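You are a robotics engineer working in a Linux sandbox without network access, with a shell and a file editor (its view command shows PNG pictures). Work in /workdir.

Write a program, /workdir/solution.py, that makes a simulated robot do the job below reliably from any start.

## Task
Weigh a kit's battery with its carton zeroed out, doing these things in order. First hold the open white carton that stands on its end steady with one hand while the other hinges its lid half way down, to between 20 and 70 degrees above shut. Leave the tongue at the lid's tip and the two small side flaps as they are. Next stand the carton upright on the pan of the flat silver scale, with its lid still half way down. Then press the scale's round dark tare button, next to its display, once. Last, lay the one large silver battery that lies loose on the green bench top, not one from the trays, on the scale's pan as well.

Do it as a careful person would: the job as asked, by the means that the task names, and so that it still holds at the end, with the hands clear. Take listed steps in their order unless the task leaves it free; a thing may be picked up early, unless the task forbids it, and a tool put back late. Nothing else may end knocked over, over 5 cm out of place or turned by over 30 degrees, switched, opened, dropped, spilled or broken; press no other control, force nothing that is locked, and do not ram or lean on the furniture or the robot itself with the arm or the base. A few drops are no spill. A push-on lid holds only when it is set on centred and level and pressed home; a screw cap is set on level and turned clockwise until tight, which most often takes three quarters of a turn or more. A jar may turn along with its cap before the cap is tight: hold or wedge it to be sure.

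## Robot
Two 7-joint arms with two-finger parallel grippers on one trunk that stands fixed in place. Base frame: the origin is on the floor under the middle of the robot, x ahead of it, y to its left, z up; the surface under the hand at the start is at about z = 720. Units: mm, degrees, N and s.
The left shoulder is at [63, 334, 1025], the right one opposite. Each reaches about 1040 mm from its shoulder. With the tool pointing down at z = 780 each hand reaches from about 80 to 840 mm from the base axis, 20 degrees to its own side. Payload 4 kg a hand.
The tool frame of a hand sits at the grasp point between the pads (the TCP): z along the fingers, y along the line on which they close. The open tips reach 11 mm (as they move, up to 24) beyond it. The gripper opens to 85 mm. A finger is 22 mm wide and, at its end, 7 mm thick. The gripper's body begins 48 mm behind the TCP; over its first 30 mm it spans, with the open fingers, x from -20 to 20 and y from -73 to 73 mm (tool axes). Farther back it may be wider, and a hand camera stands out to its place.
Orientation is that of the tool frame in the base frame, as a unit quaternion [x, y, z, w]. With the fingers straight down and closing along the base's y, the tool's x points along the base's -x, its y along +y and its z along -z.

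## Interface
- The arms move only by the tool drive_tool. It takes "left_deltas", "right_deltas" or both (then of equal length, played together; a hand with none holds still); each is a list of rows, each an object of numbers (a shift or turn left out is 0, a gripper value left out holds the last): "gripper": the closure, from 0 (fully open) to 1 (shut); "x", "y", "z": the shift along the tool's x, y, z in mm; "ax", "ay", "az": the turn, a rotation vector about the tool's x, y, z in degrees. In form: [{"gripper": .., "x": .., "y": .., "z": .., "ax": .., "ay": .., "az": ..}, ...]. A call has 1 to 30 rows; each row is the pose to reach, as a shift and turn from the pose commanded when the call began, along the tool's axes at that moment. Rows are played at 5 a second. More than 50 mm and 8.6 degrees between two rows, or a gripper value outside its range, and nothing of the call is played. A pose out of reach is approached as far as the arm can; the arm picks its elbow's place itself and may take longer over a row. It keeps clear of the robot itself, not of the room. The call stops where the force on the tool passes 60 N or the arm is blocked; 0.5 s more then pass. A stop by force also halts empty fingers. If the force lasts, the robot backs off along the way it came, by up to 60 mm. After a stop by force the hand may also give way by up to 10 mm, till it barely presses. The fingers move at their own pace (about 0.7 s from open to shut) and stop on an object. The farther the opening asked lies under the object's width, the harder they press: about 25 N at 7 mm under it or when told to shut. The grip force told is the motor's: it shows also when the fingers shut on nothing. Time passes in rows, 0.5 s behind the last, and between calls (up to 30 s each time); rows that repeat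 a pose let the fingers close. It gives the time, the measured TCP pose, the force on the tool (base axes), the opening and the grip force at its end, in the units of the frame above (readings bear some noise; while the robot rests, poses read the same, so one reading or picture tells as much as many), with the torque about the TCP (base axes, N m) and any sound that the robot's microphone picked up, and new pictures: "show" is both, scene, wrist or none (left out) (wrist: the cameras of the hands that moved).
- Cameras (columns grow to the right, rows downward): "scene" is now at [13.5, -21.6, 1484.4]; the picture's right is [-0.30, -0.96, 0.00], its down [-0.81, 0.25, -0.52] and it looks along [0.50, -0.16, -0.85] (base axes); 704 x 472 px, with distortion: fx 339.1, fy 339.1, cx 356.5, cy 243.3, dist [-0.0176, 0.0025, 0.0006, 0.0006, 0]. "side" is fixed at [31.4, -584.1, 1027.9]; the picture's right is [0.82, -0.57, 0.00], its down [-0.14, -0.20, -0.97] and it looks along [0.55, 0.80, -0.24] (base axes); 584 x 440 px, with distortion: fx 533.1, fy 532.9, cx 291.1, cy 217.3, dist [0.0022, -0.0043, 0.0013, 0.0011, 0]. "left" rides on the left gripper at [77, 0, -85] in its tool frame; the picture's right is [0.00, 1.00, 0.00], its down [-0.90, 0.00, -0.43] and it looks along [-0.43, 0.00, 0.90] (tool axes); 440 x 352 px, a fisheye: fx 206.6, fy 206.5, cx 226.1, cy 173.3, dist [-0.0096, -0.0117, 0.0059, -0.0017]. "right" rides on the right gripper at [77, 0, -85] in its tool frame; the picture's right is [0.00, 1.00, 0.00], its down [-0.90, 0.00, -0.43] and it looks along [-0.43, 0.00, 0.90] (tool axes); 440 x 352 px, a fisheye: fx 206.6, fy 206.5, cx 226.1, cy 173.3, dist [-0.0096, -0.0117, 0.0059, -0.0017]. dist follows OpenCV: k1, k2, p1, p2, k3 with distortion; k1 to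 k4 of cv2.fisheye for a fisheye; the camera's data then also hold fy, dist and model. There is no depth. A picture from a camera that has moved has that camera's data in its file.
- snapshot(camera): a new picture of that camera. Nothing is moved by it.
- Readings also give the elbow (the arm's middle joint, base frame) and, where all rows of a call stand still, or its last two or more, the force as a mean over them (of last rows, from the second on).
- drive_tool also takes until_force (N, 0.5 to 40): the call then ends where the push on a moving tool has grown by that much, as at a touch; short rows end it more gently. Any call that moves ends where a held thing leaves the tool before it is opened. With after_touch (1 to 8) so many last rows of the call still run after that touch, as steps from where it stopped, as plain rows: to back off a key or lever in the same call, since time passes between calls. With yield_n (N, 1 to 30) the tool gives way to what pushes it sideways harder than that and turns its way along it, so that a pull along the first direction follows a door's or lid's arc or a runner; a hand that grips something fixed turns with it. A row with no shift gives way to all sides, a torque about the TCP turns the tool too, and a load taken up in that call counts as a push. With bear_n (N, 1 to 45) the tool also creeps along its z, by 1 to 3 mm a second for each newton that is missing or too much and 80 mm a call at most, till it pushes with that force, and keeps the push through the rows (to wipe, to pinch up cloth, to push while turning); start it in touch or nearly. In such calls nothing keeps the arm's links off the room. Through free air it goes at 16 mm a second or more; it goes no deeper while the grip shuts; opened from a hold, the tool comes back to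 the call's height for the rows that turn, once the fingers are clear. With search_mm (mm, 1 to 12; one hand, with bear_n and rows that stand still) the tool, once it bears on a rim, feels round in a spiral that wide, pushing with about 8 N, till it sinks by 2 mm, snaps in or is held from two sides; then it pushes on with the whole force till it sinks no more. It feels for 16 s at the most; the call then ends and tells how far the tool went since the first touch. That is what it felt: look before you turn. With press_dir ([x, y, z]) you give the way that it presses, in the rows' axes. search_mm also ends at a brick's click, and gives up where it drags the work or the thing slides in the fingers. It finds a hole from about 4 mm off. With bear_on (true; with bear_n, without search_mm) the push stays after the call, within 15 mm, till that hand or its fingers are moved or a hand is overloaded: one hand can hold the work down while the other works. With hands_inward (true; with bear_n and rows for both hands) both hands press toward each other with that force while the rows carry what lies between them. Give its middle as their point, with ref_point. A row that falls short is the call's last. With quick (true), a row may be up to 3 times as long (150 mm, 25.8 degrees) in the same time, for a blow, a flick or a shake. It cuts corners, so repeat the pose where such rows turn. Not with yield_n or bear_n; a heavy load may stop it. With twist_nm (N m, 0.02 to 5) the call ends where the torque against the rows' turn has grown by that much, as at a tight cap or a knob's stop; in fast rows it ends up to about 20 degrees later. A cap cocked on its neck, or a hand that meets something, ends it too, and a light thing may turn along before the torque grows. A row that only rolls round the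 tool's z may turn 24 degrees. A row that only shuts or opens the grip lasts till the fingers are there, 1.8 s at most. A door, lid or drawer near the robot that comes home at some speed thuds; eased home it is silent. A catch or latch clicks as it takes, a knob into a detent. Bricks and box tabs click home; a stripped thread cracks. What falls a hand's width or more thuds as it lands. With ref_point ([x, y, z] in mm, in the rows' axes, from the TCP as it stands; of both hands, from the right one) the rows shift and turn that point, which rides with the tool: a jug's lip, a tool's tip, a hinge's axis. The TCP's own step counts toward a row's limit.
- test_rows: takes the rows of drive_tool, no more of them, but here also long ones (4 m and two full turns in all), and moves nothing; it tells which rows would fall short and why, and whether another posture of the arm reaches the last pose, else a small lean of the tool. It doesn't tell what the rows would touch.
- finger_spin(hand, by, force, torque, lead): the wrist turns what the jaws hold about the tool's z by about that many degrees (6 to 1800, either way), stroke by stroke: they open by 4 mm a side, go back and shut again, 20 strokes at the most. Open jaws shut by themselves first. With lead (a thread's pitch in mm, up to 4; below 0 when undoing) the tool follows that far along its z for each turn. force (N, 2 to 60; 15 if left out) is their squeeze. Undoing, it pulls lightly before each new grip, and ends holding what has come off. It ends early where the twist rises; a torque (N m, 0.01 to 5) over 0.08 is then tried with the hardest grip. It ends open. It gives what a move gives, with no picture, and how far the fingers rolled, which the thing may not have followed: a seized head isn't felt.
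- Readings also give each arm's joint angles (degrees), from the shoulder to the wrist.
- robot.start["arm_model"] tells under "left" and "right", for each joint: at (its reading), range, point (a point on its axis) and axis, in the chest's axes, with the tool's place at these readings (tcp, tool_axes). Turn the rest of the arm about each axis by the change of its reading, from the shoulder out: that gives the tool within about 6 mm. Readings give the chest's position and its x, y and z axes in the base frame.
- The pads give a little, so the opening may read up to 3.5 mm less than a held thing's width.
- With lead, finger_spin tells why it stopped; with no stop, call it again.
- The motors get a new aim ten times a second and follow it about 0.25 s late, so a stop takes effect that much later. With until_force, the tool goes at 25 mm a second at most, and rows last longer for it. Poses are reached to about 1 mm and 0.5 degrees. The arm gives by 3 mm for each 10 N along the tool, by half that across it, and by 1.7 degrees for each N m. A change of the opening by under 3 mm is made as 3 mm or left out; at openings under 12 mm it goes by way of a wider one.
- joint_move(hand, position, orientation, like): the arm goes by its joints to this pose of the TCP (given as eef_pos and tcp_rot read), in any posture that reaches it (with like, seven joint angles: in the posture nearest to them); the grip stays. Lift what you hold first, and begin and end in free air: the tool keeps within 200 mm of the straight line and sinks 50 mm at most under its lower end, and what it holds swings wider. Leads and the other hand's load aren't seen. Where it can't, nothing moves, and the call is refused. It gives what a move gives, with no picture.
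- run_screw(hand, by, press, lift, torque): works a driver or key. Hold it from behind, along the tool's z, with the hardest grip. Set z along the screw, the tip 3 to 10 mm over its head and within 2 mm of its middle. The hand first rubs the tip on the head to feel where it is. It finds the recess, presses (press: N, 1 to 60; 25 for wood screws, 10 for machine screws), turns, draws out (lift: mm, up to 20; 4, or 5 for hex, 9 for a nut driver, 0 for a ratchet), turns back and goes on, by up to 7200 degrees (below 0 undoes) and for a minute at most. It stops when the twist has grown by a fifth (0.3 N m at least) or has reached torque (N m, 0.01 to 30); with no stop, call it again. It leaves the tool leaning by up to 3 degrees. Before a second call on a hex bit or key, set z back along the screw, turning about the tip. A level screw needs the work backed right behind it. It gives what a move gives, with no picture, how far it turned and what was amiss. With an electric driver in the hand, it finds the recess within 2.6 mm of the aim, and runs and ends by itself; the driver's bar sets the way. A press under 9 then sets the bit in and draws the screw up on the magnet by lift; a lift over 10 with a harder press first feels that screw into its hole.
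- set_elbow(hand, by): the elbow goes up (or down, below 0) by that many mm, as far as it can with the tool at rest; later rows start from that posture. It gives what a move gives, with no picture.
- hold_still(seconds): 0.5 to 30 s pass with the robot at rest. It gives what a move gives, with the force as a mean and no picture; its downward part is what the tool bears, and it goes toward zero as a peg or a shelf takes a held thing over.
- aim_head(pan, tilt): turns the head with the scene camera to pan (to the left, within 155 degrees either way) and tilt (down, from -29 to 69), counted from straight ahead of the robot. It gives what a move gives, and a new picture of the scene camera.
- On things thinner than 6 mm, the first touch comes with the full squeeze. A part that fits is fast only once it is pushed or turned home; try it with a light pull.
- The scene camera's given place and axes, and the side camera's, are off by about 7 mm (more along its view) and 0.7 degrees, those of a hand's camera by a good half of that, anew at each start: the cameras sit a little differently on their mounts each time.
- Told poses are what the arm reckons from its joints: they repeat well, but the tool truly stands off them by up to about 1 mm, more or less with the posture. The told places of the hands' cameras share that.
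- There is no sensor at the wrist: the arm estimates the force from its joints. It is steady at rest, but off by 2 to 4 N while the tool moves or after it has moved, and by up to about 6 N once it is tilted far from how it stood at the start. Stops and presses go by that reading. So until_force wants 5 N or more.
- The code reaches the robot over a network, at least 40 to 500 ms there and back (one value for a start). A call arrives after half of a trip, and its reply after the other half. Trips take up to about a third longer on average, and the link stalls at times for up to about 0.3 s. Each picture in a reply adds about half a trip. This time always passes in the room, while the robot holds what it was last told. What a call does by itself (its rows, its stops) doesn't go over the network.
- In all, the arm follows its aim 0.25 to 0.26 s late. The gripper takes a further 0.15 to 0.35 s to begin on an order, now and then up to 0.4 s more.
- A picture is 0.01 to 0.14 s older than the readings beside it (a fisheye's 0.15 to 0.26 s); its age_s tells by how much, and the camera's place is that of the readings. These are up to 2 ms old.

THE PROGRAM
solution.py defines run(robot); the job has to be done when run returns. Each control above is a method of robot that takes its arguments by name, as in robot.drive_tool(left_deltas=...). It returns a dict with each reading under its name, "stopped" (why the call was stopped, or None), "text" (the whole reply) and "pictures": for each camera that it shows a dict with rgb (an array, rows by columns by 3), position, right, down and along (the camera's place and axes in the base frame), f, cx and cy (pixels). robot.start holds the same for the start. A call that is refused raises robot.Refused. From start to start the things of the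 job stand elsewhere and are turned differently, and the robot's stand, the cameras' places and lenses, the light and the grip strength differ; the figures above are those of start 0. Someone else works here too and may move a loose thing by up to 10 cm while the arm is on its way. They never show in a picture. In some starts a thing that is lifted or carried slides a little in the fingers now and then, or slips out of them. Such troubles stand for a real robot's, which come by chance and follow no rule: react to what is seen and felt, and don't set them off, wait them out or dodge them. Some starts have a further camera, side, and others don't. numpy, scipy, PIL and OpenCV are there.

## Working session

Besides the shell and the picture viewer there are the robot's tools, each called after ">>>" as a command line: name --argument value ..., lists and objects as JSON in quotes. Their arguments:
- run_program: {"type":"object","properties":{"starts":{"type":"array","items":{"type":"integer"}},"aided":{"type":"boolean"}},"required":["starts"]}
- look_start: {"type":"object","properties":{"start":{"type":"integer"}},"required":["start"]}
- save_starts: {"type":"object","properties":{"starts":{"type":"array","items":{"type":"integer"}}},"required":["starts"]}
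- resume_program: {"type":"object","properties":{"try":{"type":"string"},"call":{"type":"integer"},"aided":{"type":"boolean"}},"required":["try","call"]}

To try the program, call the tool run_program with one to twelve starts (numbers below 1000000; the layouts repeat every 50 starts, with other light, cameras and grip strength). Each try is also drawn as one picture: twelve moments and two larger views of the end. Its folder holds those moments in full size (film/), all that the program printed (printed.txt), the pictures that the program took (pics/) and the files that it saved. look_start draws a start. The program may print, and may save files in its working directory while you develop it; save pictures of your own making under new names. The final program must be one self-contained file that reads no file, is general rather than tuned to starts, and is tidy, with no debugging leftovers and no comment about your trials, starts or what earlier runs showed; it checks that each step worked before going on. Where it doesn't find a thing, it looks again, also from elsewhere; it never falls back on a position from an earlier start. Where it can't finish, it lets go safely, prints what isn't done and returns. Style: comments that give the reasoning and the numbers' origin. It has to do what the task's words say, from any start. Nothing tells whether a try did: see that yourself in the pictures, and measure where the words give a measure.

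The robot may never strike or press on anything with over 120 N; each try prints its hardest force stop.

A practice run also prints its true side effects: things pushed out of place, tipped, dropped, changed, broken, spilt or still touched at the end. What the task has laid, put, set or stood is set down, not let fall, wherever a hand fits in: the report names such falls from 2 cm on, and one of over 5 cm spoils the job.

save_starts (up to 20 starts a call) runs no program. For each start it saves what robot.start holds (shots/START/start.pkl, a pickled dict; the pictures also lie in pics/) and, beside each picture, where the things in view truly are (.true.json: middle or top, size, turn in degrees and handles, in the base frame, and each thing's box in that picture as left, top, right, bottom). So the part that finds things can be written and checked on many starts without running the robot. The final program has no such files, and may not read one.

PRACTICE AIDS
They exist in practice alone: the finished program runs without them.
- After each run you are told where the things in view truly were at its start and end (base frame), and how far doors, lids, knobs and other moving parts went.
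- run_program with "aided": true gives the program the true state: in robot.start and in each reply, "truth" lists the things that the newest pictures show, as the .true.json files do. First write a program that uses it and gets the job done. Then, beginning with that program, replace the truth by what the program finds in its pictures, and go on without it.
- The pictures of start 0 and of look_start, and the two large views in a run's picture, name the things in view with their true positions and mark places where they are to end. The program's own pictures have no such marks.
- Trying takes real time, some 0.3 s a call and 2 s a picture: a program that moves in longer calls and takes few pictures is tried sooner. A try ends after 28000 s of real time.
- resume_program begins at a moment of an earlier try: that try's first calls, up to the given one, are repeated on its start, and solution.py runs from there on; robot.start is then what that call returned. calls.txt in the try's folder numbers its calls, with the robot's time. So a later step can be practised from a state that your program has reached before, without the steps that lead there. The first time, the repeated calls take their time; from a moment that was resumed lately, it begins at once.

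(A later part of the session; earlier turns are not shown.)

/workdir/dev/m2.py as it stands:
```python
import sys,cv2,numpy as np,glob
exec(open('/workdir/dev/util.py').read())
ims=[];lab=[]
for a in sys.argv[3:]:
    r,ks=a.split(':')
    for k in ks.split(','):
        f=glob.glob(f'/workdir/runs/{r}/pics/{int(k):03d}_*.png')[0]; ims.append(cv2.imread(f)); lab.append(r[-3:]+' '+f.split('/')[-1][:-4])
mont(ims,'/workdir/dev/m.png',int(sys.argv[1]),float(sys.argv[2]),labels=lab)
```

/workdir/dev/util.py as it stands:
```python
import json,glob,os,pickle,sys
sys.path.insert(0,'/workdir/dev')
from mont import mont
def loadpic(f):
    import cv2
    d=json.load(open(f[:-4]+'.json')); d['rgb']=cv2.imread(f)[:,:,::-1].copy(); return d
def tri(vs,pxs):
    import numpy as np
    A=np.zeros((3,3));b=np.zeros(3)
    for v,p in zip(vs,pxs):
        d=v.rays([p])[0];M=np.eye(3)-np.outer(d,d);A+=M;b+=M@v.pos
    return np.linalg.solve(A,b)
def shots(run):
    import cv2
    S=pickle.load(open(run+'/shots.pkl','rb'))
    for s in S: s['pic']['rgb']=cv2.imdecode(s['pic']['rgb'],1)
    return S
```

View /workdir/dev/m_a.png

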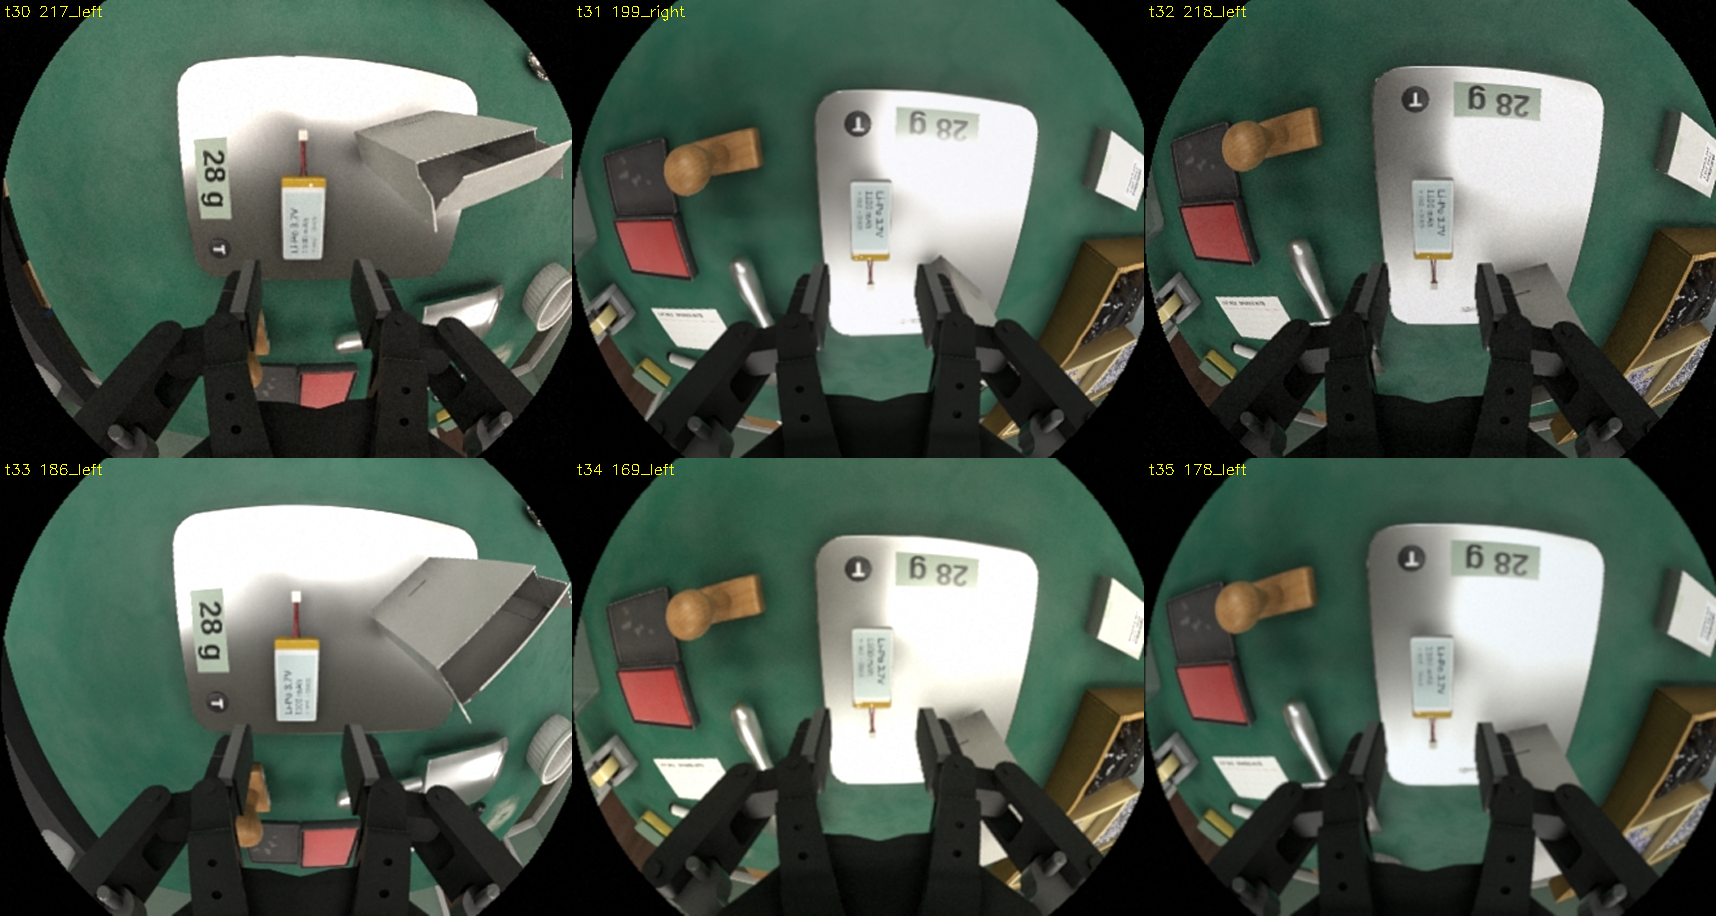

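View /workdir/dev/m_b.png

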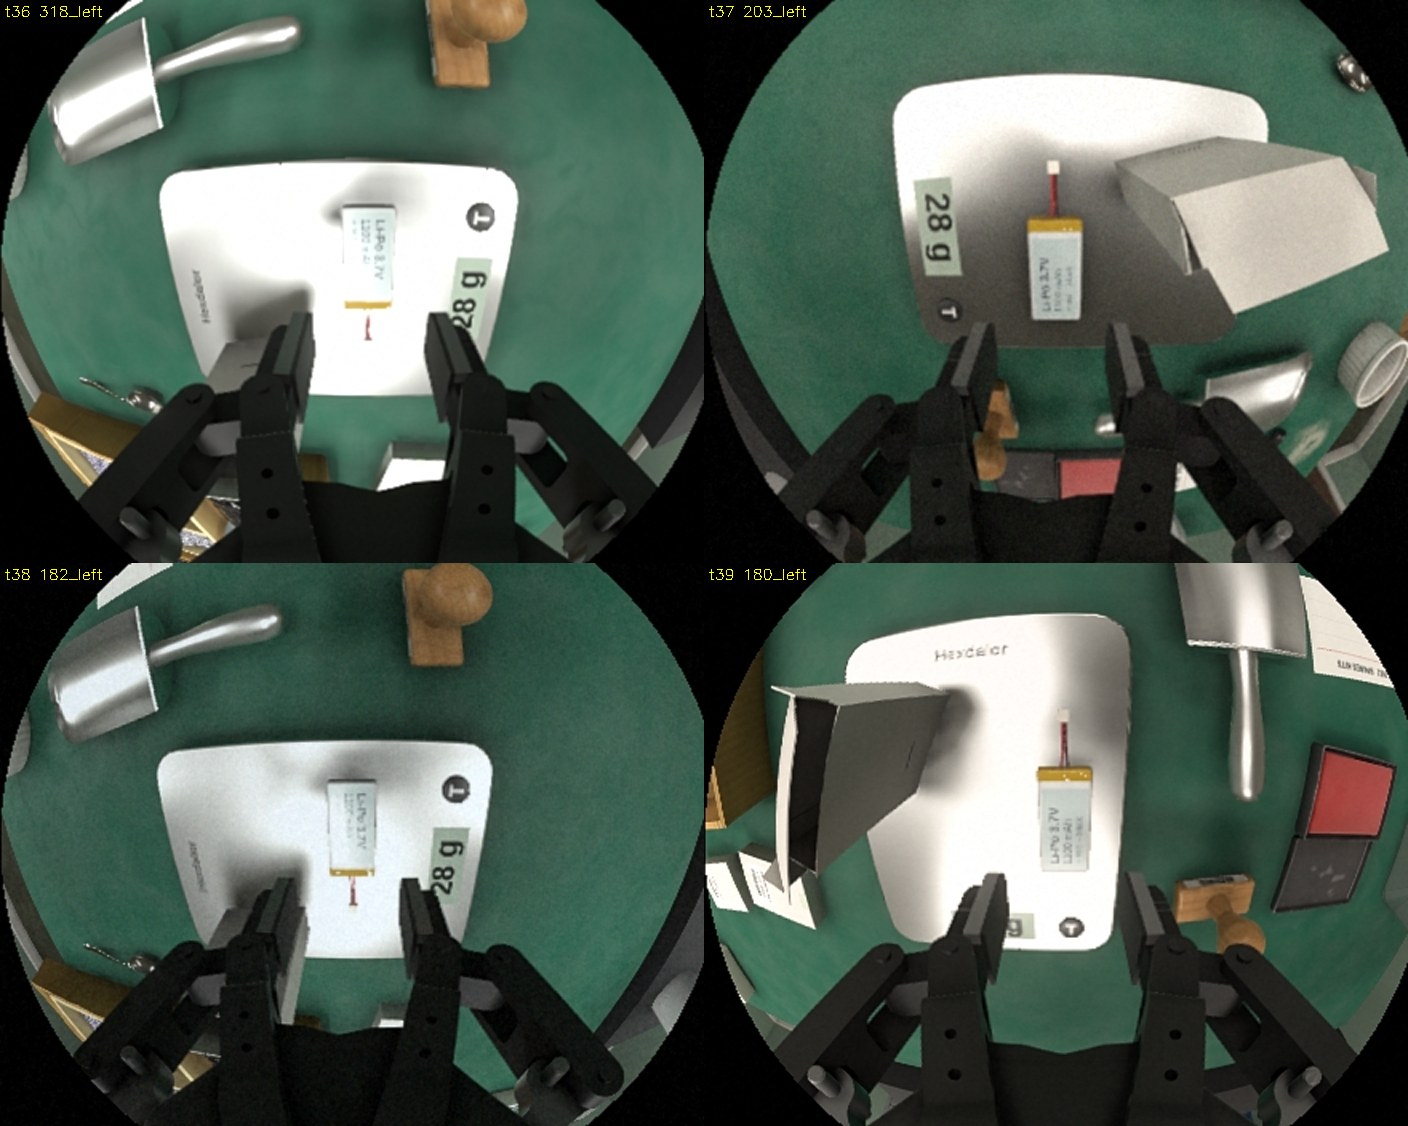

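```bash
cd /workdir; ls runs/022_start39/pics/*.png | xargs -n1 basename | tr '\n' ' '; echo; python dev/m2.py 2 2.0 022_start39:171,186,187,188; cat runs/022_start39/printed.txt
```

```text
000_left.png 000_right.png 000_scene.png 000_side.png 002_left.png 004_right.png 005_scene.png 009_left.png 010_right.png 011_scene.png 018_right.png 021_right.png 025_right.png 028_right.png 031_right.png 032_right.png 046_right.png 050_right.png 053_right.png 056_right.png 060_right.png 063_right.png 067_right.png 070_right.png 074_right.png 077_right.png 080_right.png 084_right.png 087_right.png 091_right.png 092_left.png 093_right.png 094_scene.png 103_right.png 104_right.png 112_left.png 113_right.png 114_scene.png 119_left.png 123_left.png 129_left.png 135_left.png 136_right.png 137_scene.png 143_left.png 146_left.png 149_left.png 152_left.png 156_left.png 158_left.png 161_left.png 165_left.png 168_left.png 171_left.png 180_left.png 186_left.png 187_right.png 188_scene.png 
Done: the carton stands on the pan with its lid at about 38 degrees, the scale is tared and the battery lies on the pan.
```

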